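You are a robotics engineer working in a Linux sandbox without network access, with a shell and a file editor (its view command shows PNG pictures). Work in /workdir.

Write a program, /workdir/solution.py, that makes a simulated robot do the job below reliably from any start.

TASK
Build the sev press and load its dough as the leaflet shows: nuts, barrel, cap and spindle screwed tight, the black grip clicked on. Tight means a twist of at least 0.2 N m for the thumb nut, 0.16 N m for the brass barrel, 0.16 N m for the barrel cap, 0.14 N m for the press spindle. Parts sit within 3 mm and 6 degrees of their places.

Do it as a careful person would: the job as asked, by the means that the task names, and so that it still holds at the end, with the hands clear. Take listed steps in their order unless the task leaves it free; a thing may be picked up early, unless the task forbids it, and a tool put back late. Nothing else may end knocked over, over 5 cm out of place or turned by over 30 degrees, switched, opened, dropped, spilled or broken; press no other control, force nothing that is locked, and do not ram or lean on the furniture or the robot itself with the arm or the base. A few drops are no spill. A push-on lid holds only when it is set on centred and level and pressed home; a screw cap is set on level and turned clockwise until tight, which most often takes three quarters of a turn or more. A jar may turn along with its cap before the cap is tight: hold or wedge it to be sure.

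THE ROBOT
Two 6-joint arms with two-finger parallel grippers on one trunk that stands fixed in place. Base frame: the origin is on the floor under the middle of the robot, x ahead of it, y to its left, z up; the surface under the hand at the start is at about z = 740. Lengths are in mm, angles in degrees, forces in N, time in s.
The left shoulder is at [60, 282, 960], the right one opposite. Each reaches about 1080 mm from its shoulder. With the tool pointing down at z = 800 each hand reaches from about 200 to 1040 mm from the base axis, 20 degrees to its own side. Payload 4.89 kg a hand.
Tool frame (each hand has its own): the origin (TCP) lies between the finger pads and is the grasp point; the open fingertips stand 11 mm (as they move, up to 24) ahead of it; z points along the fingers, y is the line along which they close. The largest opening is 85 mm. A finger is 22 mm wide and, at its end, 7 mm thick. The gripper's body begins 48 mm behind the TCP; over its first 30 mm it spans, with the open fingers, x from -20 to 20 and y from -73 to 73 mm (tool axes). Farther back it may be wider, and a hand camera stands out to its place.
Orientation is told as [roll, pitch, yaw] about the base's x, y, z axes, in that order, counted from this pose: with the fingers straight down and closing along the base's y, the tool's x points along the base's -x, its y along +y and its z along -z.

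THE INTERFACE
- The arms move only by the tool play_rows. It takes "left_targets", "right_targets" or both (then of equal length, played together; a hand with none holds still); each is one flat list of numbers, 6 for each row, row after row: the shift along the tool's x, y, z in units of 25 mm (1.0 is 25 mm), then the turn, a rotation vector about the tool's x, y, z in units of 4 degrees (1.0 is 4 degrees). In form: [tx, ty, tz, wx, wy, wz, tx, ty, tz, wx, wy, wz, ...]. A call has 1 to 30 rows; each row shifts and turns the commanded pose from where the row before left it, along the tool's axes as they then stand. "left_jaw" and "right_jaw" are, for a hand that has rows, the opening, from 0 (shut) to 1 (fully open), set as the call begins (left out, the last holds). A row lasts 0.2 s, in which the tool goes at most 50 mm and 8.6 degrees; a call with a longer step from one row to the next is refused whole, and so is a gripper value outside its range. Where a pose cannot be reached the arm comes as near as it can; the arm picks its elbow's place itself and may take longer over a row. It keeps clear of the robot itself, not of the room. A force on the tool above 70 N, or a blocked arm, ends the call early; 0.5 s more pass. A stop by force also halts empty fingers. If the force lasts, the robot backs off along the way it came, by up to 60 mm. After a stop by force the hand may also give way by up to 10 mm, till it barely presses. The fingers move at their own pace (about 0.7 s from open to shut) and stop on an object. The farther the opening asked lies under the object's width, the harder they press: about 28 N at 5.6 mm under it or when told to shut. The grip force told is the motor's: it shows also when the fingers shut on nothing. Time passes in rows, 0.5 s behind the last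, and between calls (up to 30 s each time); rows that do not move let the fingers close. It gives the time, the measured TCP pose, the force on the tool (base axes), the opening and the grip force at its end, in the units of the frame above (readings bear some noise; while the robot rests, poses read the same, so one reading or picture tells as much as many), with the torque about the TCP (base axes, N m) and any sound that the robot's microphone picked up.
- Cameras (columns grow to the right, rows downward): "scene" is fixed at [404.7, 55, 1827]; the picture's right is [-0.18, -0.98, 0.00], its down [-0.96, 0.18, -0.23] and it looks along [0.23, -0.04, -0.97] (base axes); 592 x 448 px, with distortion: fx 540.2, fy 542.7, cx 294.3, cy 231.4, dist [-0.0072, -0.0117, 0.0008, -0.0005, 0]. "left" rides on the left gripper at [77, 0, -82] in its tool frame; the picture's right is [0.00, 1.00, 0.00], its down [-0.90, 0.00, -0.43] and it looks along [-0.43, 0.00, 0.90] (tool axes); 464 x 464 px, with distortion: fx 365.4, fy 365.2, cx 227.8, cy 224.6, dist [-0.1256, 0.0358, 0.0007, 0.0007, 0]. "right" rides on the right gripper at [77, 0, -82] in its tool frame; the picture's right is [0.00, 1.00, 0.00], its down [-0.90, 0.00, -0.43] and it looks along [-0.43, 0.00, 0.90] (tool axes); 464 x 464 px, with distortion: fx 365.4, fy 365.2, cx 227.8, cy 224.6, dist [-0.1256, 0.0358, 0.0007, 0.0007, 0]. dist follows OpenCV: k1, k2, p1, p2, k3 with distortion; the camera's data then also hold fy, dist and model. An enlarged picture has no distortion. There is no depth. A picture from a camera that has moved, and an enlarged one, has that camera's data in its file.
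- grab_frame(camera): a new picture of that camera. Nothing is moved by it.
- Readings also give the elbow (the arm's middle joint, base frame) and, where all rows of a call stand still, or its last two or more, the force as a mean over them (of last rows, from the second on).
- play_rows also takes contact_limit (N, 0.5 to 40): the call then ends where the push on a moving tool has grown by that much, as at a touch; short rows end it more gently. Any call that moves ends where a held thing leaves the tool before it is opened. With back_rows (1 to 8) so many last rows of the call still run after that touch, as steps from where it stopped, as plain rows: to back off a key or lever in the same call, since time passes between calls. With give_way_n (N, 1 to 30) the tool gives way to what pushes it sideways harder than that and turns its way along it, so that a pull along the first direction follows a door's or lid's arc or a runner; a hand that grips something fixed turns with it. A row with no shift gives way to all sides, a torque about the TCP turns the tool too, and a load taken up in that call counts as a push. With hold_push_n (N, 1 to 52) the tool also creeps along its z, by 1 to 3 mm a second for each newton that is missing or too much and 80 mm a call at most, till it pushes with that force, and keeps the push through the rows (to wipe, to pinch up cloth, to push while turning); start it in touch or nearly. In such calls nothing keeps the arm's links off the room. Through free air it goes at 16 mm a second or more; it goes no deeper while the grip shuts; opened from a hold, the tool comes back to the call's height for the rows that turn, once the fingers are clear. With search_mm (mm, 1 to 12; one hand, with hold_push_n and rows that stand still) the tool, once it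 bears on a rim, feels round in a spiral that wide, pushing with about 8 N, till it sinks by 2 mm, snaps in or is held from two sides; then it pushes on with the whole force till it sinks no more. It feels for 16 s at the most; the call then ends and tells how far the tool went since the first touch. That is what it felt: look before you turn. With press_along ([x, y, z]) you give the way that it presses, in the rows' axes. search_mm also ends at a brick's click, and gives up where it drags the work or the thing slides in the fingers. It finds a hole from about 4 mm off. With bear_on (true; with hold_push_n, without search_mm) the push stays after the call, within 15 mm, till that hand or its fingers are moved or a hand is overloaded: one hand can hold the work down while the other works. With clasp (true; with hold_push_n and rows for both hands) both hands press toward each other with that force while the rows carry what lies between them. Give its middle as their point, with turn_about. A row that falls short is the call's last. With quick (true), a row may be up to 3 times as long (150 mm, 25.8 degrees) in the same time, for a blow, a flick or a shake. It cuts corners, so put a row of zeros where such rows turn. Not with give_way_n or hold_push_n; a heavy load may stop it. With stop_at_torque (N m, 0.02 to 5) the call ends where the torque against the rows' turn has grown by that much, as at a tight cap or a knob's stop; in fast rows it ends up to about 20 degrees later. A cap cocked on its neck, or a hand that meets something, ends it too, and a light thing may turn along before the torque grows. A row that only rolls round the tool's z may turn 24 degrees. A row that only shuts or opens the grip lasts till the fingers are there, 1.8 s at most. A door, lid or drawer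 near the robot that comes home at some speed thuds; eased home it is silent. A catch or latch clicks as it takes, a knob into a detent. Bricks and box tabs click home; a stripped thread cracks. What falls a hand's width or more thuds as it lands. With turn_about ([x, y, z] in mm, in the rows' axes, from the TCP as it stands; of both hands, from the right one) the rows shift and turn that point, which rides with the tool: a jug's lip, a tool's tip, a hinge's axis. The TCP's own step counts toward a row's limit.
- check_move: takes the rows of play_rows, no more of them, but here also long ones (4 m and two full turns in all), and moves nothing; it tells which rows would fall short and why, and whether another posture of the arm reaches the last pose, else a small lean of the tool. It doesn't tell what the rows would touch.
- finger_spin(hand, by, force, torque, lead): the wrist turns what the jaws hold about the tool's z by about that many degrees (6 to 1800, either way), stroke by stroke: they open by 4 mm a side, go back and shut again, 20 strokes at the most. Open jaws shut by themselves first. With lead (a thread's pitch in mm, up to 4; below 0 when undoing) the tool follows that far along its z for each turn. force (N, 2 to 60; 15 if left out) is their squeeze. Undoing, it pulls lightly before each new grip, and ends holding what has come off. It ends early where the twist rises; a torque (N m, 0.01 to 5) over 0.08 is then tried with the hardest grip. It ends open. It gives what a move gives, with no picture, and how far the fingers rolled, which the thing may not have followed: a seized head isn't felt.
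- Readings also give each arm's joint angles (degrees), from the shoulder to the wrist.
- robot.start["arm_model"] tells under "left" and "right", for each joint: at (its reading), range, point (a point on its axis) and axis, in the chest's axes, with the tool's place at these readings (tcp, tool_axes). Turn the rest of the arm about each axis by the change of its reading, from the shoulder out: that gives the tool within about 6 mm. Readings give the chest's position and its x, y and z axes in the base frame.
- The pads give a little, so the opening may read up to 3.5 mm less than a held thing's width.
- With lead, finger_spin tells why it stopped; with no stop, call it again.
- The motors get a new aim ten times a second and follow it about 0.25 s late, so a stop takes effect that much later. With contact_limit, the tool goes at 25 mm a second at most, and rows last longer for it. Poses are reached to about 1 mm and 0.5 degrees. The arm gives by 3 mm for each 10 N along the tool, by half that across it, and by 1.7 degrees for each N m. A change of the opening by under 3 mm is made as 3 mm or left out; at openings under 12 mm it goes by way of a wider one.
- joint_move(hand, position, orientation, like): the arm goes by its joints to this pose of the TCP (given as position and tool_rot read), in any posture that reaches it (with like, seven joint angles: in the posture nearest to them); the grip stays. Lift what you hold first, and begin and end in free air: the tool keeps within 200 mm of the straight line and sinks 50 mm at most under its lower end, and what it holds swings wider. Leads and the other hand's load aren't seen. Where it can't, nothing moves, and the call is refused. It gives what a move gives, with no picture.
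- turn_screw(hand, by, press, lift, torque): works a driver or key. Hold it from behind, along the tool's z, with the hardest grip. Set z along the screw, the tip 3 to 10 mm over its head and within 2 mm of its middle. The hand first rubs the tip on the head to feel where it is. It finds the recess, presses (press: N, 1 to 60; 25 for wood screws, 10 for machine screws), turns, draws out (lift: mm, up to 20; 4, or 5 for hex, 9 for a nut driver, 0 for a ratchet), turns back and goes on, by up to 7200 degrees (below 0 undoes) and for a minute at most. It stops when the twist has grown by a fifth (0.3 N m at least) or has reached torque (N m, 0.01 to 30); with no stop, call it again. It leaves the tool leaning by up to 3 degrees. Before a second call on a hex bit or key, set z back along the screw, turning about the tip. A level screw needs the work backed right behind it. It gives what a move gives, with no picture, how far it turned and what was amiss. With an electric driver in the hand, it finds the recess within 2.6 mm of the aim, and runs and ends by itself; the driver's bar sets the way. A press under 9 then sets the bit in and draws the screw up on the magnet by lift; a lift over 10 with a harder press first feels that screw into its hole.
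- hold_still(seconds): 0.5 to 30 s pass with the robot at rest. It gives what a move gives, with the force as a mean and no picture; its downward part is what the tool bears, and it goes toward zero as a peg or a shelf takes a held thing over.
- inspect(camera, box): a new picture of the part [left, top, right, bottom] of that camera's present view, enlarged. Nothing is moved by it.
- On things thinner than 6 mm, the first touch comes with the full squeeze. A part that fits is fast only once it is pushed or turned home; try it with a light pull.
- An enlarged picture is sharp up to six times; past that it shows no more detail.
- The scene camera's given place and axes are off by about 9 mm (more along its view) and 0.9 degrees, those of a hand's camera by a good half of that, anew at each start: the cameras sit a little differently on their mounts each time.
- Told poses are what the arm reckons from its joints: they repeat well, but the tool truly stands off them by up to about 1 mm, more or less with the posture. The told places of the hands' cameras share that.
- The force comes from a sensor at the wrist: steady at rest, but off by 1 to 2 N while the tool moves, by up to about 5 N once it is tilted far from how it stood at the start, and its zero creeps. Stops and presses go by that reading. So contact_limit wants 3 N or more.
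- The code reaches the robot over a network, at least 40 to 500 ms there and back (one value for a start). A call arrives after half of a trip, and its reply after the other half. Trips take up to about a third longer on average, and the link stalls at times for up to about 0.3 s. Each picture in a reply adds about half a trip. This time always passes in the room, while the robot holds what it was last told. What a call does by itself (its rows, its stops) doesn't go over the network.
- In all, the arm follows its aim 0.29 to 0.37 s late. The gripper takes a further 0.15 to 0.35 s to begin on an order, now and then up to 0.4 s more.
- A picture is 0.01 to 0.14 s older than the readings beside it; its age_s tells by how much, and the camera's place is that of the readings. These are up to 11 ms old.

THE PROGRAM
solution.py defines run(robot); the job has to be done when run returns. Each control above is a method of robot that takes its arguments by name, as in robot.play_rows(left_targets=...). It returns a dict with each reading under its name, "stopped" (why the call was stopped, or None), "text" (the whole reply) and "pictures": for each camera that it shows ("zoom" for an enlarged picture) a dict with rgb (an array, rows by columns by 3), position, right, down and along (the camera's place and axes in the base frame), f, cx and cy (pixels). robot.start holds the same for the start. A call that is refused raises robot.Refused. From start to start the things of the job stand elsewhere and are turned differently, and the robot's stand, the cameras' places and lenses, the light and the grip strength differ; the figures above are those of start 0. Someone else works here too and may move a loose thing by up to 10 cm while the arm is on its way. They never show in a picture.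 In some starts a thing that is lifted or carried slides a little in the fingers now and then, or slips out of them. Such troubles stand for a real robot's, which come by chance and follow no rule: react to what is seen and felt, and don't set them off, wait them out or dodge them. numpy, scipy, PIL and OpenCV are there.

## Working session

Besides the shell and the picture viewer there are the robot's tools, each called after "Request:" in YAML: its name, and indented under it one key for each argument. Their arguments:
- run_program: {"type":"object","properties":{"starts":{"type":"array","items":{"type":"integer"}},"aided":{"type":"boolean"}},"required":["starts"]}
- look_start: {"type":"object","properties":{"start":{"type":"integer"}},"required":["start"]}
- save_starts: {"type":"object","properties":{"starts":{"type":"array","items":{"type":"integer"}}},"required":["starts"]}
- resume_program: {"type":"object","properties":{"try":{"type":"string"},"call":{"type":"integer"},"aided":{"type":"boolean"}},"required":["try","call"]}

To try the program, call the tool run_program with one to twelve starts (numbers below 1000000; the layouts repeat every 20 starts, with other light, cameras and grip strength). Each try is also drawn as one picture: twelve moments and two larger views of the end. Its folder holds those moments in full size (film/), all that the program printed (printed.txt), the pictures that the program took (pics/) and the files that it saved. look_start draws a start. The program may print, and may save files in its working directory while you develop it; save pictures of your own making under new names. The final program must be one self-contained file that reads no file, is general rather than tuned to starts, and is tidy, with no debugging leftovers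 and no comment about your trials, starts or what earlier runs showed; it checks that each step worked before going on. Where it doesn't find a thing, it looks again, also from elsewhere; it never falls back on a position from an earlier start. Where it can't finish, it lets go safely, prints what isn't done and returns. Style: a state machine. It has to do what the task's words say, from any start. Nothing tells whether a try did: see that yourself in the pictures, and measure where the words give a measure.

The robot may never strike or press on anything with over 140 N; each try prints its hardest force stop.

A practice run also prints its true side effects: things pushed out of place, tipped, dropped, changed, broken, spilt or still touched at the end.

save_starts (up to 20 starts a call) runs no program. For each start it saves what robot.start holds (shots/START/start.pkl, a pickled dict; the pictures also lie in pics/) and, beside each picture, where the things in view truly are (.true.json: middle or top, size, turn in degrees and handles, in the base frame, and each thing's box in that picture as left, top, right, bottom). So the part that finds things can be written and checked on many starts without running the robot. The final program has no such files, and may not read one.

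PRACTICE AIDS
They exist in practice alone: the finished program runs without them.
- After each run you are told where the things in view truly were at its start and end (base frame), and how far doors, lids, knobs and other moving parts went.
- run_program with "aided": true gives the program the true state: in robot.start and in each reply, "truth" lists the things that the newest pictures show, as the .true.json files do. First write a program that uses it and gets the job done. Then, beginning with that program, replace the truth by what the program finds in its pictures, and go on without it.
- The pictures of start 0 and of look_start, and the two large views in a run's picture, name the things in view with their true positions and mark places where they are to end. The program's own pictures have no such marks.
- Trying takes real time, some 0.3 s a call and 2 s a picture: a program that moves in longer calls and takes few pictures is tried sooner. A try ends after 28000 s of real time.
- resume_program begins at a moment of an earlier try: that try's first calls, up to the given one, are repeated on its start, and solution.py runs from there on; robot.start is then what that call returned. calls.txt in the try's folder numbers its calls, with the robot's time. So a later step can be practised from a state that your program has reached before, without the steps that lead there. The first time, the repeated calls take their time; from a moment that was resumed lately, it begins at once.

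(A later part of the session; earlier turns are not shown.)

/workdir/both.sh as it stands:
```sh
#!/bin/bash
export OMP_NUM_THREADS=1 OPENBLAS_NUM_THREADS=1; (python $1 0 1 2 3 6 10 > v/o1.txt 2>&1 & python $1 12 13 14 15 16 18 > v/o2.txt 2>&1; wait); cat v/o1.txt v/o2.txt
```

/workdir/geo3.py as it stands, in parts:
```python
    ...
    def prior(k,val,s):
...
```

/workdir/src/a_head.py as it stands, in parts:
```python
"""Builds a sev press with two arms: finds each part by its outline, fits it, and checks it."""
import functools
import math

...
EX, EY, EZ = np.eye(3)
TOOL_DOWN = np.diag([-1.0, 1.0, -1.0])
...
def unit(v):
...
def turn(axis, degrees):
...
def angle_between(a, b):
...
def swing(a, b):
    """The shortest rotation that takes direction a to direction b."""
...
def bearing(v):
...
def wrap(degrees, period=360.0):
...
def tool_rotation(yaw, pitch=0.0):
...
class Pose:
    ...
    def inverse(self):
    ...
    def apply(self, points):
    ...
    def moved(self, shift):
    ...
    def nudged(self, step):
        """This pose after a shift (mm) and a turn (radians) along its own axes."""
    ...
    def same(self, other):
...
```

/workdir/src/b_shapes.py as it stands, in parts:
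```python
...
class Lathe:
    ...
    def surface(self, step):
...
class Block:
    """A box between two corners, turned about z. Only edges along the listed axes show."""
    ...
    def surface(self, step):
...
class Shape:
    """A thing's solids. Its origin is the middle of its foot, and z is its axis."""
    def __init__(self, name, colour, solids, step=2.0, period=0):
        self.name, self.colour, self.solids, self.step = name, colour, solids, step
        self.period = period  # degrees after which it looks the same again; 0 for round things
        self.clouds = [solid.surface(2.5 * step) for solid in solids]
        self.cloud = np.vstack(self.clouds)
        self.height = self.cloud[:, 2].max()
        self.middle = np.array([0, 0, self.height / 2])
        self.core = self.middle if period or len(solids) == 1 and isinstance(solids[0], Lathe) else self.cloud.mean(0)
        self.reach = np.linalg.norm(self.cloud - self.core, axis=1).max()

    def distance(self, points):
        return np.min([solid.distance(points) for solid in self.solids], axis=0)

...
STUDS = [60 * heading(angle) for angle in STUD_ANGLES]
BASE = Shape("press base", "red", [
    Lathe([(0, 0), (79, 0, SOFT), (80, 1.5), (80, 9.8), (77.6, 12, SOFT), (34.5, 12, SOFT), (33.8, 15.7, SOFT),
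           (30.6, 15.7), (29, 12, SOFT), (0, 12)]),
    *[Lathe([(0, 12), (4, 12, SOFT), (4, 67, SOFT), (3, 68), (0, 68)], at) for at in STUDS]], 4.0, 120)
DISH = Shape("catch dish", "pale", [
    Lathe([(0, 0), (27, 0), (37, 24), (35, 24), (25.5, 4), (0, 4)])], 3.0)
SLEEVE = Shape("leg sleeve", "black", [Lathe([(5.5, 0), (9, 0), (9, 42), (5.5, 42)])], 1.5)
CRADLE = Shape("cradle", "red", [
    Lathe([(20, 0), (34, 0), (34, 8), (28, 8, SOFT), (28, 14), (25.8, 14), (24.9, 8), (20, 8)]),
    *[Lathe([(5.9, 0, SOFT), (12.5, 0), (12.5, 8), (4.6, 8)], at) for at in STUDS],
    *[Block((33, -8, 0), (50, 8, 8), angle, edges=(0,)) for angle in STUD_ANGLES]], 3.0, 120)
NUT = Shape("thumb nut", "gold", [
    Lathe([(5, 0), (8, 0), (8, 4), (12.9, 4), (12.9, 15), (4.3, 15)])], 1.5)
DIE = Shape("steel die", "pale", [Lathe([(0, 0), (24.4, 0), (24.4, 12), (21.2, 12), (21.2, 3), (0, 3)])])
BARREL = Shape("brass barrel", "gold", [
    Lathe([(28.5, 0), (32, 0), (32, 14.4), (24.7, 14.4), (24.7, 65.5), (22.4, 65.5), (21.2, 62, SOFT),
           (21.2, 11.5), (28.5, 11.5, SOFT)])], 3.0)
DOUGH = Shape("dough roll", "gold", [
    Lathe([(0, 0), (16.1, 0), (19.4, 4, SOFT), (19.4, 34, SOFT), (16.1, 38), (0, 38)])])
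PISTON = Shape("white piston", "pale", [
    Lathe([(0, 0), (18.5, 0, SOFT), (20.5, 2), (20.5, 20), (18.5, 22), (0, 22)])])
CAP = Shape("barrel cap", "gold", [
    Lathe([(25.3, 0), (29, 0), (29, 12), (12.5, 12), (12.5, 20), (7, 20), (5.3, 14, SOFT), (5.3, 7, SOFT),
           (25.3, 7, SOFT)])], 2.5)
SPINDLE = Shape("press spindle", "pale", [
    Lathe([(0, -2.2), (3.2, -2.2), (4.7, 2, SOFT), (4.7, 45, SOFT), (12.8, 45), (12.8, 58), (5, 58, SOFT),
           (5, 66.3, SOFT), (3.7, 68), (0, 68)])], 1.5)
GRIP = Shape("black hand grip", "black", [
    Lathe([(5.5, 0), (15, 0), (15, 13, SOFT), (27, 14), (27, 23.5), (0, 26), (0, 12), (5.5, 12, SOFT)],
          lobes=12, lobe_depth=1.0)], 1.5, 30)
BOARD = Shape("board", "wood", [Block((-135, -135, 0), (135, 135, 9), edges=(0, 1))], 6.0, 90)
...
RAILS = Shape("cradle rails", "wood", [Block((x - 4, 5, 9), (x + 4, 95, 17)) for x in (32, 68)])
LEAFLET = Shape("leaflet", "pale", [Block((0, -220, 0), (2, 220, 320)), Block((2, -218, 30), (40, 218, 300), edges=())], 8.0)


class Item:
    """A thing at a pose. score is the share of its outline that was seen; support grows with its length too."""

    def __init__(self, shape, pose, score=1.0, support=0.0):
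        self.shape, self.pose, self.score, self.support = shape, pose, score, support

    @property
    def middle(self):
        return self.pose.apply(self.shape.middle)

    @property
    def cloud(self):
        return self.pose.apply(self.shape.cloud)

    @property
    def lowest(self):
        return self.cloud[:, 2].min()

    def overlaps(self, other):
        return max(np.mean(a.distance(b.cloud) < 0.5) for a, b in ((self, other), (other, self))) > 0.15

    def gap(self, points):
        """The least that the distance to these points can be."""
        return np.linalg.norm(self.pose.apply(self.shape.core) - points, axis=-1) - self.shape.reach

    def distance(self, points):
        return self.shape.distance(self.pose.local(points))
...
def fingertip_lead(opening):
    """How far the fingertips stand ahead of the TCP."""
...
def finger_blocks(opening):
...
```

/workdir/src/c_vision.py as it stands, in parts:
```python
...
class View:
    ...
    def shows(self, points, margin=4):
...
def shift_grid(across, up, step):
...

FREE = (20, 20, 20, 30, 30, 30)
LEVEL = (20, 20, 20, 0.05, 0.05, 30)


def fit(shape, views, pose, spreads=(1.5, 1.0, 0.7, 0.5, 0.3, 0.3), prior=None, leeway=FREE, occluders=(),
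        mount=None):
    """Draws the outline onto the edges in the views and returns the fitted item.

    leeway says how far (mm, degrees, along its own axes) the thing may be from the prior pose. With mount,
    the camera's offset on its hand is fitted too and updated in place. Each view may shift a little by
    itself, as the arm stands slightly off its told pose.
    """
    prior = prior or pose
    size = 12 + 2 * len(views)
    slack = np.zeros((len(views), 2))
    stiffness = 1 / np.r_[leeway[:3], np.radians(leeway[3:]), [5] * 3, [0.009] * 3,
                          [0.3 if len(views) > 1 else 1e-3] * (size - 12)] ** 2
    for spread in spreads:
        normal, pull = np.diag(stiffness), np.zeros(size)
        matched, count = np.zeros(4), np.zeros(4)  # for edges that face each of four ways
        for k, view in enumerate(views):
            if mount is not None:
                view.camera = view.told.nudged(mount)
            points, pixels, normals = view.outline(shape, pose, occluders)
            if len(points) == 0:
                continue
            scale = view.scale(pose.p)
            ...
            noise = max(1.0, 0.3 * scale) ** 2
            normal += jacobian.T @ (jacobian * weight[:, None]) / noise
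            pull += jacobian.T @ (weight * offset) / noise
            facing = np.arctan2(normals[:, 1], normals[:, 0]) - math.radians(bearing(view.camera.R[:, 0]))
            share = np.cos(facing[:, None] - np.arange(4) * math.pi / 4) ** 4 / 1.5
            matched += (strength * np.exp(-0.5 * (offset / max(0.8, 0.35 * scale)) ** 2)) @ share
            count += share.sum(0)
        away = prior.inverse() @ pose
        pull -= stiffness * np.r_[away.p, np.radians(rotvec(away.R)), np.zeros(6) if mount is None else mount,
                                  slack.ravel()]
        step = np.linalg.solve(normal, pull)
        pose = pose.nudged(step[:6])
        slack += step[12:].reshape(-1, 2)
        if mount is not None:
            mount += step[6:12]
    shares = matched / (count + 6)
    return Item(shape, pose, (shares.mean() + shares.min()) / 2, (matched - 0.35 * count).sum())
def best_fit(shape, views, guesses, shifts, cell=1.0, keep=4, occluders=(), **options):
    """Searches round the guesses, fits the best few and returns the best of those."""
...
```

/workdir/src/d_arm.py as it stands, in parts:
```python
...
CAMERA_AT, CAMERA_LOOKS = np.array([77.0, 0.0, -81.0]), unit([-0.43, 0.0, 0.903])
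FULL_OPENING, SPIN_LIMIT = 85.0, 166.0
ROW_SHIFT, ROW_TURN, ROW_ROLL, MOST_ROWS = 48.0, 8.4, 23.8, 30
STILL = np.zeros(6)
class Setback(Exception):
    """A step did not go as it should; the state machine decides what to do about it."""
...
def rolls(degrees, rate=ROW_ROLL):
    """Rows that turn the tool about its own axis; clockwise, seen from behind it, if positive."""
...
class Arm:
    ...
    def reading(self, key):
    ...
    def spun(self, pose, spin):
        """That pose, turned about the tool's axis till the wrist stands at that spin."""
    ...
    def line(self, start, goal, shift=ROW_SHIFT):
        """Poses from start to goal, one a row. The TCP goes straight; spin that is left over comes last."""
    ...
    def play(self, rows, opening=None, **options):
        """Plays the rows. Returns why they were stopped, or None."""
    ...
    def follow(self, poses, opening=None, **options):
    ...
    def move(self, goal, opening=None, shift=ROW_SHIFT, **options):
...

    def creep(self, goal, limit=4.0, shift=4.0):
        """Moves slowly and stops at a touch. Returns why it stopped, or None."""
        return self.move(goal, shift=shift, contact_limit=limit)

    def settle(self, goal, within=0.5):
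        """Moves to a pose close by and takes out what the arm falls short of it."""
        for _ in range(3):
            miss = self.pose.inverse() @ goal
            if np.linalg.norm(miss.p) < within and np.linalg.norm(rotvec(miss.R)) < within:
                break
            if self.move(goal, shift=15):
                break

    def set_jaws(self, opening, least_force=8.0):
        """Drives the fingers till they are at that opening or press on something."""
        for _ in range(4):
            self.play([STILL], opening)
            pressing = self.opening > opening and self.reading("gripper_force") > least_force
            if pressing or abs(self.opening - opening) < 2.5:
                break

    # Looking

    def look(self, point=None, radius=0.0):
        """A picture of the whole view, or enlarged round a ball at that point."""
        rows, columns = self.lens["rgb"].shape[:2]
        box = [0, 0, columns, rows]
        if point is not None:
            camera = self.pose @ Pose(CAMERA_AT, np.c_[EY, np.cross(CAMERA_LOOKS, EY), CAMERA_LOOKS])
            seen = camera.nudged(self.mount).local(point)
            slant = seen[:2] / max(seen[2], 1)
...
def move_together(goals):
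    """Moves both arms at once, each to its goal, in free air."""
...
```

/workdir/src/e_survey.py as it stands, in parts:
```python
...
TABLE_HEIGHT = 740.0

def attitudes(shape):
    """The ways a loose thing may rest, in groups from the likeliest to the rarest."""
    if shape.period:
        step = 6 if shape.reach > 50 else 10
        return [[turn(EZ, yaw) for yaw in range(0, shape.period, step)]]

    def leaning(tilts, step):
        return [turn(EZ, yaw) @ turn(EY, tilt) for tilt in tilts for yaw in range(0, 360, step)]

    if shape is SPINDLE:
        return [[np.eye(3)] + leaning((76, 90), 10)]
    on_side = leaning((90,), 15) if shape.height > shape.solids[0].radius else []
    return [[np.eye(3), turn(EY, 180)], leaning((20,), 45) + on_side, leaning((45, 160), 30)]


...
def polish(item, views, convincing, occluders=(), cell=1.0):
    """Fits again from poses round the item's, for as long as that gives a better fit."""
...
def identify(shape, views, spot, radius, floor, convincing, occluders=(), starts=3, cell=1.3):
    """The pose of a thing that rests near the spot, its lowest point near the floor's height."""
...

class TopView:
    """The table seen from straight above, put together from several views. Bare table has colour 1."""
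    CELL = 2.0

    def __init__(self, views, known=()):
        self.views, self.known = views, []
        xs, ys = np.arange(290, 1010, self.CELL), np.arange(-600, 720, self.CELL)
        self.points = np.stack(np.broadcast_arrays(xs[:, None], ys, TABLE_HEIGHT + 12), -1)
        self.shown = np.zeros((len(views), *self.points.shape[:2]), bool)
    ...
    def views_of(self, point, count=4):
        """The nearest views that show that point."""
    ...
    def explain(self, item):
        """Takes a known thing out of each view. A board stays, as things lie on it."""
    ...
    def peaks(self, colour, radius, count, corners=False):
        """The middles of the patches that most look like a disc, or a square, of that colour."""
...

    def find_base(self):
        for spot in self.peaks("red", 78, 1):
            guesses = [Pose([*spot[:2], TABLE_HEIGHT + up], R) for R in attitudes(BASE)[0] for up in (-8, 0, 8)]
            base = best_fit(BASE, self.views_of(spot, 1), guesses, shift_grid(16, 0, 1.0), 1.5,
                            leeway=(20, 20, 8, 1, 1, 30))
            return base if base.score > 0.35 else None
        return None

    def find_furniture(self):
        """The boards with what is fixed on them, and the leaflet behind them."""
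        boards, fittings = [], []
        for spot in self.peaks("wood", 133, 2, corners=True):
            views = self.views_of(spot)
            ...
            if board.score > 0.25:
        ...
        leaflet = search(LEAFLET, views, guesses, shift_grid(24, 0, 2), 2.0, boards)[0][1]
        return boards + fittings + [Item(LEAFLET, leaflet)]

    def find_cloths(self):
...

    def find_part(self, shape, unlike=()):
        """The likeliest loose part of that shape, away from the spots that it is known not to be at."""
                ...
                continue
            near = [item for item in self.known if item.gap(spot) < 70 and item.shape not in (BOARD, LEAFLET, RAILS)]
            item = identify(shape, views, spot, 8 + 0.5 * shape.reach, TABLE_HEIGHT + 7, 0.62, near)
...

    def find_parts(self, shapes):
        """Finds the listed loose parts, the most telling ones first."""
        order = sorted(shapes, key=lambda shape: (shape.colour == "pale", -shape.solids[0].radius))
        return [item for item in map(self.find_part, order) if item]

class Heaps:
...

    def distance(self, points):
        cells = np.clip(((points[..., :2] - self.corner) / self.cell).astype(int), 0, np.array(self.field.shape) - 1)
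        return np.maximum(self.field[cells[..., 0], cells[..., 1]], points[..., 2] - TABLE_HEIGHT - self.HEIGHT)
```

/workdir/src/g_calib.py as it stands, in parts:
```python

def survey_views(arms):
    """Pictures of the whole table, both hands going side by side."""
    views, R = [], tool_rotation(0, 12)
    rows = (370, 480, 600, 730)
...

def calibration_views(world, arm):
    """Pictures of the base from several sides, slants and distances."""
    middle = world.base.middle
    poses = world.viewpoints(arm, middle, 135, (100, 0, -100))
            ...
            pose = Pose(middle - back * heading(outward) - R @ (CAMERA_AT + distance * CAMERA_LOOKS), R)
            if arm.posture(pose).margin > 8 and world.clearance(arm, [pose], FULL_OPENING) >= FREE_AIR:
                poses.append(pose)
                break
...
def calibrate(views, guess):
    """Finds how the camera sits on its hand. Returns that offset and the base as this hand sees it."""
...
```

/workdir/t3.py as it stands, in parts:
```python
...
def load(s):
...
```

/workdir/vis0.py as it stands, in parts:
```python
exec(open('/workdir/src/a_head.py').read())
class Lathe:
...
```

```bash
cd /workdir && sed -n 17,27p exp/e1.py; grep -h "nut down\|barrel down" runs/011_start4/printed.txt | cut -c1-330; grep -h -i "heard\|click\|snap" runs/010*/printed.txt runs/010*/calls.txt | cut -c1-300 | head -5; tail -14 runs/010_start4/printed.txt | cut -c1-260; grep -h "cradle" runs/00[78]*/printed.txt | cut -c1-220 | head -6; sed -n 1,24p exp/e3.py
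```

```text
        L.move(L.pose.moved([0,0,-68]),shift=5,contact_limit=4);x.say(L,'sleeve down')
        L.set_jaws(30);x.over(L,s,yw)
    c=get('cradle')[0];C=np.array(c['centre'])-turn(EZ,c['yaw'])@[0,15,0]
    cy=wrap(c['yaw']+90,60)
    g=x.pick(L,C,749+1.5,68,cy)
    ty=cy+wrap(b['yaw']-c['yaw'],120)
    x.lower(L,B.p,g.p[2]+(808-749),ty,above=4)
    L.move(L.pose.moved([0,0,-24]),shift=2,contact_limit=4);x.say(L,'cradle down')
    L.play([np.zeros(6)]*3,hold_push_n=8,search_mm=4);x.say(L,'search');x.text()
    L.set_jaws(85);x.over(L,B.p,ty)
    x.over(L,[500,350],0);x.show('')
nut down: t162.6 p[699.7, 70.1, 836.2] r[0.0, 0.0, 146.4] F[0.4, -0.1, -0.1] T[-0.01, 0.01, 0.03] w25.7 g22.4 stop=stopped in row 8 (left hand): the force on the tool changed by as much as was asked; the commanded pose now lies on the row's line, as far along as the tool got 
nut down: t218.0 p[621.9, 141.6, 836.0] r[-0.3, 0.0, 150.6] F[0.3, -0.6, 0.2] T[0.05, 0.01, 0.03] w25.7 g20.6 stop=stopped in row 9 (left hand): the force on the tool changed by as much as was asked; the commanded pose now lies on the row's line, as far along as the tool got 
barrel down: t346.9 p[639.5, 84.4, 867.3] r[0.4, 0.3, -164.2] F[3.1, 0.7, -2.4] T[0.01, -0.03, 0.01] w49.2 g25.5 stop=stopped in row 5 (right hand): the force on the tool changed by as much as was asked; the commanded pose now lies on the row's line, as far along as the tool got 
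[-1.68, -1.66, 21.57] ['stopped', 'text', 't', 'chest position', 'chest axes', 'taken', 'truth', 'pictures', 'arm_model', 'heard']
[-0.11, -0.48, 24.46] ['stopped', 'text', 't', 'chest position', 'chest axes', 'taken', 'truth', 'pictures', 'arm_model', 'heard']
[-1.26, -1.82, 33.37] ['stopped', 'text', 't', 'chest position', 'chest axes', 'taken', 'truth', 'pictures', 'arm_model', 'heard']
   TRUE black hand grip [639.0, 84.0, 937.0] -109.0 0 [924.0, 950.0]
   TRUE barrel board [630.0, -185.0, 754.0] -90.0 0 [740.0, 769.0]
Traceback (most recent call last):
  File "solution.py", line 696, in run
    R.set_jaws(70);x.over(R,[500,-250],0,z=1040);x.show('')
                                                 ~~~~~~^^^^
  File "solution.py", line 645, in show
    if name in t['name']: print('   TRUE',t['name'],t['centre'],t['yaw'],t['tilt'],t['foot_top_z'])
                                                                ~^^^^^^^
KeyError: 'yaw'
cradle down: t126.2 p[638.9, 83.2, 822.7] r[0.0, -0.1, 46.2] F[0.1, -0.7, -1.9] T[0.08, 0.04, 0.03] w67.9 g25.5 stop=stopped in row 6 (left hand): the force on the tool changed by as much as was asked; the commanded pose
   TRUE three-armed cradle [635.0, 98.0, 801.0] 16.0 0 [794.0, 808.0]
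cradle down: t118.1 p[718.8, 82.2, 815.3] r[-0.2, 0.0, -2.9] F[3.2, 1.6, -1.7] T[-0.05, 0.0, 0.07] w68.0 g22.7 stop=stopped in row 10 (left hand): the force on the tool changed by as much as was asked; the commanded pose
   TRUE three-armed cradle [732.0, 81.0, 801.0] -94.0 0 [794.0, 808.0]
def run(robot):
    x=X(robot);L,R=x.L,x.R
    B=np.array([639,84,740.])
    x.over(R,B,0,z=1010,opening=40)
    sw=R.posture(R.pose).angles[0]
    G=Pose([*B[:2],880+47.5+24],tool_rotation(sw+165));R.move(G.moved([0,0,40]));R.move(G,shift=15);R.settle(G)
    for i in range(9):
        st=R.play([np.zeros(6)]+[[0,0,0,0,0,23.5]]*14,0,hold_push_n=3,stop_at_torque=0.25);x.say(R,'roll')
        if st: break
        R.play([np.zeros(6)]+[[0,0,0,0,0,-23.5]]*14,36);x.say(R,'back');x.show('spindle')
    x.text()
    R.feel();x.say(R,'rest')
    for i in range(2):
        R.roll(20,rate=2,stop_at_torque=0.3);x.say(R,'slow');R.feel();x.say(R,'rest')
    R.set_jaws(40);x.over(R,[500,-250],0,z=1020);x.show('spindle');x.show('cap');x.show('base');x.show('brass')
    top=([t['foot_top_z'][1] for t in x.truth() if 'spindle' in t['name']]+[933])[0]
    g=x.pick(R,[399,-176],740+11,55,0)
    x.over(R,B,0,z=1020);G=Pose([*B[:2],g.p[2]+top-740+5],tool_rotation(0));R.move(G);R.settle(G);x.say(R,'above')
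    R.move(R.pose.moved([0,0,-20]),shift=2,contact_limit=4);x.say(R,'grip down');x.show('grip')
    for f in (8,15,25,35,48):
        R.play([np.zeros(6)]*8,hold_push_n=f);x.say(R,f'push {f}');print(x.rd.get('right_mean force'),[k for k in x.rd if 'right' not in k and 'left' not in k]);x.show('grip')
        if 'click' in x.rd['text']: print(x.rd['text'][-400:]);break
    R.move(R.pose.moved([0,0,6]),shift=1,contact_limit=4);x.say(R,'pull');x.show('grip')
    R.set_jaws(70);x.over(R,[500,-250],0,z=1040);x.show('')
```

```bash
cd /workdir && python - <<'E'
s=open('src/a_head.py').read()
s=s.replace("import functools\n","import collections\nimport copy\nimport functools\n")
open('src/a_head.py','w').write(s)

s=open('src/b_shapes.py').read()
s=s.replace('''    def distance(self, points):
        d = points - self.at
''','''    def shifted(self, offset):
        solid = copy.copy(self)
        solid.at = self.at + offset
        return solid

    def distance(self, points):
        d = points - self.at
''')
s=s.replace('''    def distance(self, points):
        local = points @ self.R
''','''    def shifted(self, offset):
        solid = copy.copy(self)
        solid.low, solid.high = self.low + offset @ self.R, self.high + offset @ self.R
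        return solid

    def distance(self, points):
        local = points @ self.R
''')
s=s.replace('''LEAFLET = Shape("leaflet", "pale", [Block((0, -220, 0), (2, 220, 320)), Block((2, -218, 30), (40, 218, 300), edges=())], 8.0)
''','''LEAFLET = Shape("leaflet", "pale", [
    Block((0, -220, 0), (2, 220, 320)), Block((2, -218, 30), (40, 218, 300), edges=())], 8.0)
WALL = Shape("wall", "pale", [Block((0, -1000, 0), (60, 1000, 250))], 40.0)
REVERSIBLE = (SLEEVE, DOUGH, PISTON)  # alike at both ends
''')
s=s.replace('''        self.reach = np.linalg.norm(self.cloud - self.core, axis=1).max()
''','''        self.reach = np.linalg.norm(self.cloud - self.core, axis=1).max()
        self.radius = np.linalg.norm(self.cloud[:, :2], axis=1).max()
        self.can_lie = self.height > self.radius
''')
open('src/b_shapes.py','w').write(s)

s=open('src/c_vision.py').read()
s=s.replace('''FREE = (20, 20, 20, 30, 30, 30)
LEVEL = (20, 20, 20, 0.05, 0.05, 30)
''','''FREE = (20, 20, 20, 30, 30, 30)
''')
s=s.replace('''def fit(shape, views, pose, spreads=(1.5, 1.0, 0.7, 0.5, 0.3, 0.3), prior=None, leeway=FREE, occluders=(),
        mount=None):''','''def fit(shape, views, pose, spreads=(1.5, 1.0, 0.7, 0.5, 0.3, 0.3), prior=None, leeway=FREE, axes=None,
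        occluders=(), mount=None):''')
s=s.replace('''    leeway says how far (mm, degrees, along its own axes) the thing may be from the prior pose. With mount,
    the camera's offset on its hand is fitted too and updated in place. Each view may shift a little by
    itself, as the arm stands slightly off its told pose.
''','''    leeway says how far (mm, degrees) the thing may be from the prior pose, along the given axes or else its
    own. With mount, the camera's offset on its hand is fitted too and updated in place. Each view may shift
    a little by itself, as the arm stands slightly off its told pose.
''')
s=s.replace('''    stiffness = 1 / np.r_[leeway[:3], np.radians(leeway[3:]), [5] * 3, [0.009] * 3,
                          [0.3 if len(views) > 1 else 1e-3] * (size - 12)] ** 2
''','''    weights = np.diag(1 / np.r_[leeway[:3], np.radians(leeway[3:]), [5] * 3, [0.009] * 3,
                                [0.3 if len(views) > 1 else 1e-3] * (size - 12)])
    if axes is not None:
        weights[:6, :6] = weights[:6, :6] @ np.kron(np.eye(2), axes.T @ prior.R)
    stiffness = weights.T @ weights
''')
s=s.replace("normal, pull = np.diag(stiffness), np.zeros(size)","normal, pull = stiffness.copy(), np.zeros(size)")
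s=s.replace("pull -= stiffness * np.r_[","pull -= stiffness @ np.r_[")
open('src/c_vision.py','w').write(s)

s=open('src/d_arm.py').read()
s=s.replace('''    @property
    def held(self):
        return Item(self.load.shape, self.pose @ self.load.pose)
''','''    @property
    def twist(self):
        """The torque against a clockwise turn, seen from above."""
        return self.reading("ft_torque")[2]

    @property
    def holding(self):
        return self.opening > 3 and self.reading("gripper_force") > 0.6

    @property
    def held(self):
        return Item(self.load.shape, self.pose @ self.load.pose)
''')
old=s[s.index("    def creep("):s.index("    def settle(")]
s=s.replace(old,'''    def creep(self, goal, slack=2.5, limit=4.0):
        """Goes straight and slowly, the last bit slowest, and stops at a touch. Returns the way that is left."""
        left = np.inf
        while left > slack:
            way = goal.p - self.pose.p
            length = np.linalg.norm(way)
            marks = np.r_[np.arange(0, min(length, 6), 1.5), np.arange(6, length - 0.5, 4.5)][::-1]
            stopped = self.follow([goal.moved(-mark * unit(way)) for mark in marks], contact_limit=limit)
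            left = (goal.p - self.pose.p) @ unit(way)
            if not stopped or length - left < 1.5 or self.load and not self.holding:
                break
        return left

''')
s=s.replace("def set_jaws(self, opening, least_force=8.0):","def set_jaws(self, opening):")
s=s.replace("""self.reading("gripper_force") > least_force""","""self.reading("gripper_force") > 8""")
s=s.replace('''    # Looking
''','''    def let_go(self, room):
        """Opens the fingers by that much."""
        opening = min(self.opening + room, FULL_OPENING)
        self.set_jaws(opening)
        if self.opening < opening - 4:
            raise Setback("the fingers do not open")
        self.load = None

    # Looking
''')
open('src/d_arm.py','w').write(s)

s=open('src/e_survey.py').read()
s=s.replace("on_side = leaning((90,), 15) if shape.height > shape.solids[0].radius else []","on_side = leaning((90,), 15) if shape.can_lie else []")
old=s[s.index("    def find_base("):s.index("    def find_furniture(")]
s=s.replace(old,'''    def find_press(self, shape, last=None):
        """The press as far as it is built: where it was last seen, or else wherever its base shows."""
        level = (20, 20, 8, 1, 1, 30)
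        if last and self.views_of(last.p):
            press = best_fit(shape, self.views_of(last.p), [last], shift_grid(8, 0, 1.0), 1.5, leeway=level)
            if press.score > 0.4:
                return press
        for spot in self.peaks("red", 78, 1):
            guesses = [Pose([*spot[:2], TABLE_HEIGHT + up], R) for R in attitudes(shape)[0] for up in (-8, 0, 8)]
            press = best_fit(shape, self.views_of(spot, 1), guesses, shift_grid(20, 0, 1.0), 1.5, leeway=level)
            if press.score > 0.35:
                return press
        raise Setback("the press base is not in sight")

''')
s=s.replace("        return boards + fittings + [Item(LEAFLET, leaflet)]","        return boards + fittings + [Item(LEAFLET, leaflet), Item(WALL, Pose(foot + 185 * EX))]")
s=s.replace("""near = [item for item in self.known if item.gap(spot) < 70 and item.shape not in (BOARD, LEAFLET, RAILS)]""","""near = in_the_way(self.known, spot)""")
s=s.replace('''def attitudes(shape):''','''def in_the_way(items, point):
    """Those of the items that may hide a part at that point from a camera."""
    return [item for item in items if item.gap(point) < 70 and item.shape not in (BOARD, RAILS, LEAFLET, WALL)]


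def attitudes(shape):''')
s=s.replace("def find_parts(self, shapes):","def find_parts(self, shapes, unlike):")
s=s.replace("        return [item for item in map(self.find_part, order) if item]","        found = [self.find_part(shape, [item.middle for item in unlike if item.shape is shape]) for shape in order]\n        return [item for item in found if item]")
s=s.replace("def find_part(self, shape, unlike=()):","def find_part(self, shape, unlike):")
s=s.replace('"""Finds the listed loose parts, the most telling ones first."""','"""Finds the listed loose parts, the most telling ones first. unlike lists finds that proved wrong."""')
open('src/e_survey.py','w').write(s)
E
cat > src/f_world.py <<'E'


# ---------------------------------------------------------------- the room, and ways through it

BODY_BALLS = np.array([(0, y, -66, 24) for y in (-52, -26, 0, 26, 52)]
                      + [(0, 0, z, 46) for z in range(-115, -290, -29)]
                      + [(83, 0, -96, 29), (55, 0, -108, 16), (-45, 0, -103, 29)], float)
JOINT_RADIUS, FREE_AIR = 62.0, 12.0
OVER_ALL_PARTS = TABLE_HEIGHT + 76  # no loose part reaches higher, wherever it may have been moved


@functools.lru_cache(maxsize=None)
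def hand_balls(opening):
    """The hand as balls (x, y, z, radius) in the tool's frame."""
    blocks = finger_blocks(opening)
    points = np.vstack([block.surface(4 if k % 3 == 0 else 9) for k, block in enumerate(blocks)])
    return np.vstack([np.c_[points, np.zeros(len(points))], BODY_BALLS])


class World:
    """What is known of the things on the table."""

    def __init__(self):
        self.press = Item(BASE, None)  # all that is built so far, as one thing
        self.built = [(BASE, np.zeros(3))]  # each of its parts, and where that sits in the base's frame
        self.loose, self.furniture, self.cloths = [], [], None

    @property
    def fitted(self):
        return [Item(shape, self.press.pose @ Pose(at)) for shape, at in self.built]

    @property
    def things(self):
        return self.fitted + self.loose + self.furniture

    def add_to_press(self, shape, at):
        self.built.append((shape, at))
        solids = [solid.shifted(offset) for part, offset in self.built for solid in part.solids]
        self.press = Item(Shape("press", "red", solids, 3.0, 360), self.press.pose)

    def around(self, part):
        return in_the_way([item for item in self.things if item is not part], part.middle)

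    def gap(self, points, radii, but=None, floor=TABLE_HEIGHT):
        """The least distance from these balls to anything, up to a little over FREE_AIR."""
        least = min((points[:, 2] - radii).min() - floor, 2 * FREE_AIR)
        if self.cloths:
            least = min(least, max((self.cloths.distance(points) - radii).min(), 1.0))
        for item in self.things:
            close = item.gap(points) - radii < least
            if item is not but and close.any():
                least = min(least, (item.distance(points[close]) - radii[close]).min())
        return least

    def clearance(self, arm, poses, opening, load=None, but=None, floor=TABLE_HEIGHT):
        """How near the hand comes to anything at these poses; negative also if one is out of reach."""
        postures = [arm.posture(pose) for pose in poses]
        if min(posture.margin for posture in postures) < 0:
            return -100.0
        balls = hand_balls(round(opening))
        if load is not None:
            points = load.cloud[::3]
            balls = np.vstack([balls, np.c_[points, np.zeros(len(points))]])
        points = [pose.apply(balls[:, :3]) for pose in poses] + [posture.joints for posture in postures]
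        radii = np.r_[np.tile(balls[:, 3], len(poses)), [JOINT_RADIUS] * 2 * len(poses)]
        return self.gap(np.vstack(points), radii, but, floor)

    def route(self, arm, start, goal, opening, shift):
        """Poses that lead to the goal: straight if that is free, else up, across and down."""
        def clearance(a, b):
            far = np.linalg.norm((b.p - a.p)[:2]) > 115
            return self.clearance(arm, [a] + arm.line(a, b, 14), opening, arm.load,
                                  floor=OVER_ALL_PARTS if far else TABLE_HEIGHT)

        def raised(pose, height, drawn_in):
            inward = unit((arm.column - pose.p) * [1, 1, 0]) * drawn_in
            return Pose([*(pose.p + inward)[:2], max(height, pose.p[2])], pose.R)

        if clearance(start, goal) >= FREE_AIR:
            return arm.line(start, goal, shift)
        leaving, arriving = (min(clearance(pose, pose), FREE_AIR) - 3 for pose in (start, goal))
        for drawn_in in (0, 25, 60, 110):
            for height in np.arange(min(start.p[2], goal.p[2]) + 15, TABLE_HEIGHT + 400, 20):
                up, down = raised(start, height, drawn_in), raised(goal, height, drawn_in)
                if (clearance(up, down) >= FREE_AIR and clearance(start, up) >= leaving
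                        and clearance(down, goal) >= max(arriving, -5)):
                    legs = [arm.line(a, b, shift) for a, b in ((start, up), (up, down), (down, goal)) if not a.same(b)]
                    return [pose for leg in legs for pose in leg + leg[-1:]]  # a pause keeps each corner sharp
        raise Setback("there is no free way for the hand")

    def travel(self, arm, goal, opening=None, first=()):
        """Goes through the first poses, then by a free way to the goal."""
        start = first[-1] if first else arm.pose
        poses = self.route(arm, start, goal, max(arm.opening, opening or 0), 36 if arm.load else ROW_SHIFT)
        stopped = arm.follow([*first, *first[-1:], *poses], opening)
        if stopped:
            raise Setback(f"a move was stopped ({stopped})")

    def viewpoints(self, arm, point, height, spins):
        """Poses above the point from which the camera sees it, at as many of these spins as are free."""
        best = []
        outward = unit((point - arm.column) * [1, 1, 0])
        for lift, drawn_in, lean in ((0, 0, 0), (30, 0, 0), (0, 25, 12), (40, 35, 12), (70, 50, 20), (110, 70, 25)):
            pose = Pose(point + (height + lift) * EZ - drawn_in * outward,
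                        turn(np.cross(outward, EZ), lean) @ TOOL_DOWN)
            poses = [arm.spun(pose, spin) for spin in spins]
            poses = [pose for pose in poses if arm.posture(pose).margin > 8
                     and self.clearance(arm, [pose], FULL_OPENING, floor=OVER_ALL_PARTS) >= FREE_AIR]
            if len(poses) == len(spins):
                return poses
            best = max(best, poses, key=len)
        if not best:
            raise Setback("there is no place to look from")
        return best

    def free_spots(self, arms, radius):
        """Places on the bare table that both hands reach, with that much room; the handiest first."""
        spots = np.array([(x, y, TABLE_HEIGHT + 5) for x in range(380, 700, 20) for y in range(-300, 460, 20)])
        obstacles = self.things + ([self.cloths] if self.cloths else [])
        room = np.min([thing.distance(spots) for thing in obstacles], axis=0) - radius
        merit = np.minimum(room, 80) - 0.25 * np.linalg.norm(spots - self.press.pose.p, axis=1)
        return [spots[k] - 5 * EZ for k in np.argsort(-merit) if room[k] > 25
                and all(arm.posture(Pose(spots[k] + 120 * EZ, TOOL_DOWN)).margin > 30 for arm in arms)]
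E
python - <<'E'
s=open('/workdir/src/g_calib.py').read()
old=s[s.index("def survey_views("):s.index("def calibration_views(")]
s=s.replace(old,'''def survey_views(arms, attempt):
    """Pictures of the whole table, both hands going side by side. Each attempt looks from other places."""
    aside, height, yaw = ((0, 430, 0), (-45, 370, 20), (45, 370, -20))[attempt % 3]
    views, R, rows = [], tool_rotation(yaw, 12), (370, 480, 600, 730)
    for x, y in [(x, 170) for x in rows] + [(x, 430) for x in rows[::-1]]:
        eyes = {arm: np.array([x, y + aside - 500 * (arm.side < 0), TABLE_HEIGHT + height]) for arm in arms}
        move_together({arm: Pose(eye - R @ CAMERA_AT, R) for arm, eye in eyes.items()})
        views += [arm.look() for arm in arms]
    return views


''')
s=s.replace("middle = world.base.middle","middle = world.press.middle")
s=s.replace("""            if arm.posture(pose).margin > 8 and world.clearance(arm, [pose], FULL_OPENING) >= FREE_AIR:
""","""            clearance = world.clearance(arm, [pose], FULL_OPENING, floor=OVER_ALL_PARTS)
            if arm.posture(pose).margin > 8 and clearance >= FREE_AIR:
""")
s=s.replace("\n\ndef survey_views(","\n\n# ---------------------------------------------------------------- taking the first pictures\n\ndef survey_views(")
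open('/workdir/src/g_calib.py','w').write(s)
E
cat > src/h_plan.py <<'E'


# ---------------------------------------------------------------- the leaflet's steps, and plans for them

Thread = collections.namedtuple("Thread", "pitch length tight")
Band = collections.namedtuple("Band", "width height depth")  # where the pads take a part, and how deep at best
Grasp = collections.namedtuple("Grasp", "arm pose hold band opening")


class Step:
    """A part to fit. Heights are those of its foot over the table: home is where it ends, entry where it
    first meets its seat. lean is how far the hand may lean from its axis, drop how far it may slide home."""

    def __init__(self, shape, seat, home, entry, at=(0, 0, 0), lean=0, drop=0.0, thread=None):
        self.shape, self.seat, self.home, self.entry, self.at = shape, seat, home, entry, np.array(at, float)
        self.lean, self.drop, self.thread = lean, drop, thread
        self.rest = home + (thread.length if thread else 1.0 if shape is GRIP else 0.0)  # when only set on


STEPS = [
    Step(DISH, BASE, 12, 16, drop=3),
    *[Step(SLEEVE, BASE, 12, 68, at, lean=60, drop=30) for at in STUDS],
    Step(CRADLE, BASE, 54, 68, drop=3),
    *[Step(NUT, BASE, 62, 68, at, thread=Thread(1.25, 6, 0.2)) for at in STUDS],
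    Step(DIE, CRADLE, 62, 68, drop=3),
    Step(BARREL, CRADLE, 63, 74, thread=Thread(3, 6, 0.16)),
    Step(DOUGH, BARREL, 65, 128.5, drop=47),
    Step(PISTON, BARREL, 103, 128.5, drop=19),
    Step(CAP, BARREL, 121.5, 128.5, thread=Thread(3, 6.5, 0.16)),
    Step(SPINDLE, CAP, 126, 143.5, lean=65, thread=Thread(4, 14, 0.14)),
    Step(GRIP, SPINDLE, 184, 194, lean=10)]

BANDS = {
    DISH: [Band(74, 18, 6)], SLEEVE: [Band(18, 33, 9), Band(18, 21, 9)],
    CRADLE: [Band(68, 5, 3.3), Band(56, 11.6, 2.4)], NUT: [Band(25.8, 9.5, 5)], DIE: [Band(48.8, 9.5, 2.6)],
    BARREL: [Band(49.4, 48, 10), Band(49.4, 34, 10)], DOUGH: [Band(38, 30, 6), Band(38, 19, 9)],
    PISTON: [Band(41, 16.5, 4), Band(41, 11, 6)], CAP: [Band(58, 7, 5), Band(25, 17, 4)],
    SPINDLE: [Band(25.4, 51.5, 5), Band(10, 32, 5), Band(10, 63.5, 4), Band(10, 16, 5)], GRIP: [Band(55, 19, 8)]}
APPROACH, RELEASE_ROOM = 35.0, 9.0


def cheapest(options, further_cost):
    """Of (cost, option) pairs, the option that costs least in all; None if all cost infinitely much."""
    best, least = None, np.inf
    for cost, option in sorted(options, key=lambda pair: pair[0]):
        if cost > least - 0.7:
            break
        total = cost + further_cost(option)
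        if total < least:
            best, least = option, total
    return best


def posture_cost(arm, pose, spin):
    posture = arm.posture(pose)
    if posture.margin < 4:
        return np.inf
    return max(30 - posture.margin, 0) / 8 + abs(posture.spin - spin) / 120 + max(abs(posture.spin) - 150, 0) / 5


def backed_off(pose, distance):
    return pose.moved(-distance * pose.axis)


def coaxial_pose(shape, foot):
    """The tool straight over an upright part, ready to take it."""
    band = BANDS[shape][0]
    return Pose(foot + (band.height - band.depth + fingertip_lead(band.width)) * EZ, TOOL_DOWN)


def stances(item):
    """The poses that fit what was seen: a round part has no yaw, and some have no right end."""
    shape, axis = item.shape, item.pose.axis
    if shape.period:
        return [item.pose]
    axes = [end for end in (axis, -axis) if end[2] > -0.4] if shape in REVERSIBLE else [axis]
    return [Pose(item.middle - end * shape.height / 2, turn(EZ, bearing(end)) @ turn(EY, angle_between(end, EZ)))
            for end in axes]


def plan_grasp(world, arm, item, end_tilt, most_lean, usable):
    """The best grasp that lets the part be put down at that tilt, and that usable(load, band) accepts."""
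    options, verdicts, spin = [], {}, arm.spin
    leans = [lean for lean in range(-150, 151, 10) if abs(abs(lean) - end_tilt) <= most_lean]
    for pose, lean, side in itertools.product(stances(item), leans, range(0, 360, 15)):
        R = turn(EZ, side) @ turn(EY, lean) @ TOOL_DOWN
        tool = Pose(item.middle + 10 * EZ, pose.R @ R)
        if tool.tilt < 122 or abs(tool.R[2, 1]) > 0.55:
            continue
        cost = 0.003 * ((180 - tool.tilt) ** 2 + (abs(lean) - end_tilt) ** 2) + posture_cost(arm, tool, spin)
        for rank, band in enumerate(BANDS[item.shape] if np.isfinite(cost) else []):
            depths = [band.depth] + [depth for depth in (6, 3, 1) if depth < band.depth - 1 and abs(lean) < 25 * depth + 30]
            for depth, aside, room in itertools.product(depths, (0, -4, 4) if lean else (0,), (14, 8)):
                hold = Pose([aside, 0, fingertip_lead(band.width) - depth]) @ Pose(band.height * EZ, R).inverse()
                grasp = Grasp(arm, pose, hold, band, min(band.width + room, FULL_OPENING))
                off_balance = 0.15 * abs(band.height - item.shape.core[2]) if abs(lean) > 20 else 0
                options.append((cost + 4 * rank + (band.depth - depth) + 0.3 * abs(aside) + (14 - room) / 3
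                                + off_balance * (item.shape is DOUGH),
                                (grasp, (band, lean, depth, aside, side * (item.shape is CRADLE)))))

    def further_cost(option):
        grasp, kind = option
        if verdicts.get(kind) is False:
            return np.inf
        tool = grasp.pose @ grasp.hold.inverse()
        shut = world.clearance(arm, [tool], grasp.band.width, but=item)
        if shut < 0.4:
            return np.inf
        wide = world.clearance(arm, [backed_off(tool, back) for back in (0, 10, 22, APPROACH)], grasp.opening)
        if wide < 0.8:
            return np.inf
        if kind not in verdicts:
            verdicts[kind] = bool(usable(Item(item.shape, grasp.hold), grasp.band))
        return 2 * max(5 - wide, 0) + 3 * max(1.5 - shut, 0) if verdicts[kind] else np.inf

    best = cheapest(options, further_cost)
    return best and best[0]


def least_lift(world, arm, tool, width, most):
    """How far above that pose the hand has to stop, to hold and to open. None if that is more than most."""
    def gap(lift):
        return min(world.clearance(arm, [tool.moved(lift * EZ)], opening)
                   for opening in (width, min(width + RELEASE_ROOM, FULL_OPENING)))

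    lift, room = most, gap(most)
    if room < 0.4:
        return None
    while lift > 0:
        lower = max(lift - max(room - 0.5, 0.5), 0)
        room = gap(lower)
        if room < 0.4:
            break
        lift = lower
    return lift


def hover_height(world, step):
    """From here the camera sees past the part in the hand to its seat."""
    return max(step.entry + min(12 + 1.2 * step.shape.radius, 42), world.press.shape.height + 20)


def first_turn(load):
    """How far a part is turned to start its thread; a leaning hand has less room for that."""
    return 90 if load.pose.tilt > 170 else 45


def plan_fitting(world, arm, step, load, width):
    """The tool's pose with the held part over its seat, or None if this hand cannot fit it so."""
    foot, hover, spin = world.press.pose.apply(step.at + step.rest * EZ), hover_height(world, step), arm.spin
    finishing = coaxial_pose(step.shape, foot).moved((22 if step.shape is GRIP else APPROACH) * EZ + 15 * EZ)
    if (step.thread or step.shape is GRIP) and arm.posture(arm.spun(finishing, 0)).margin < 2:
        return None
    options = []
    for yaw in range(0, 360, 120 if step.shape is CRADLE else 15):
        turns = np.linspace(0, first_turn(load), 4) if step.thread else [0]
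        tools = [Pose(foot, turn(EZ, yaw - turned) @ world.press.pose.R) @ load.pose.inverse() for turned in turns]
        above = tools[0].moved((hover - step.rest) * EZ)
        spins = [arm.posture(tool).spin for tool in tools]
        if np.ptp(spins) < 180:
            options.append((posture_cost(arm, above, spin), (above, tools)))

    def further_cost(option):
        above, tools = option
        lift = least_lift(world, arm, tools[0], width, step.drop)
        if lift is None or world.clearance(arm, [above], width) < FREE_AIR:
            return np.inf
        poses = [tool.moved(lift * EZ) for tool in tools]
        poses += [backed_off(poses[-1], back) for back in (15, APPROACH)]
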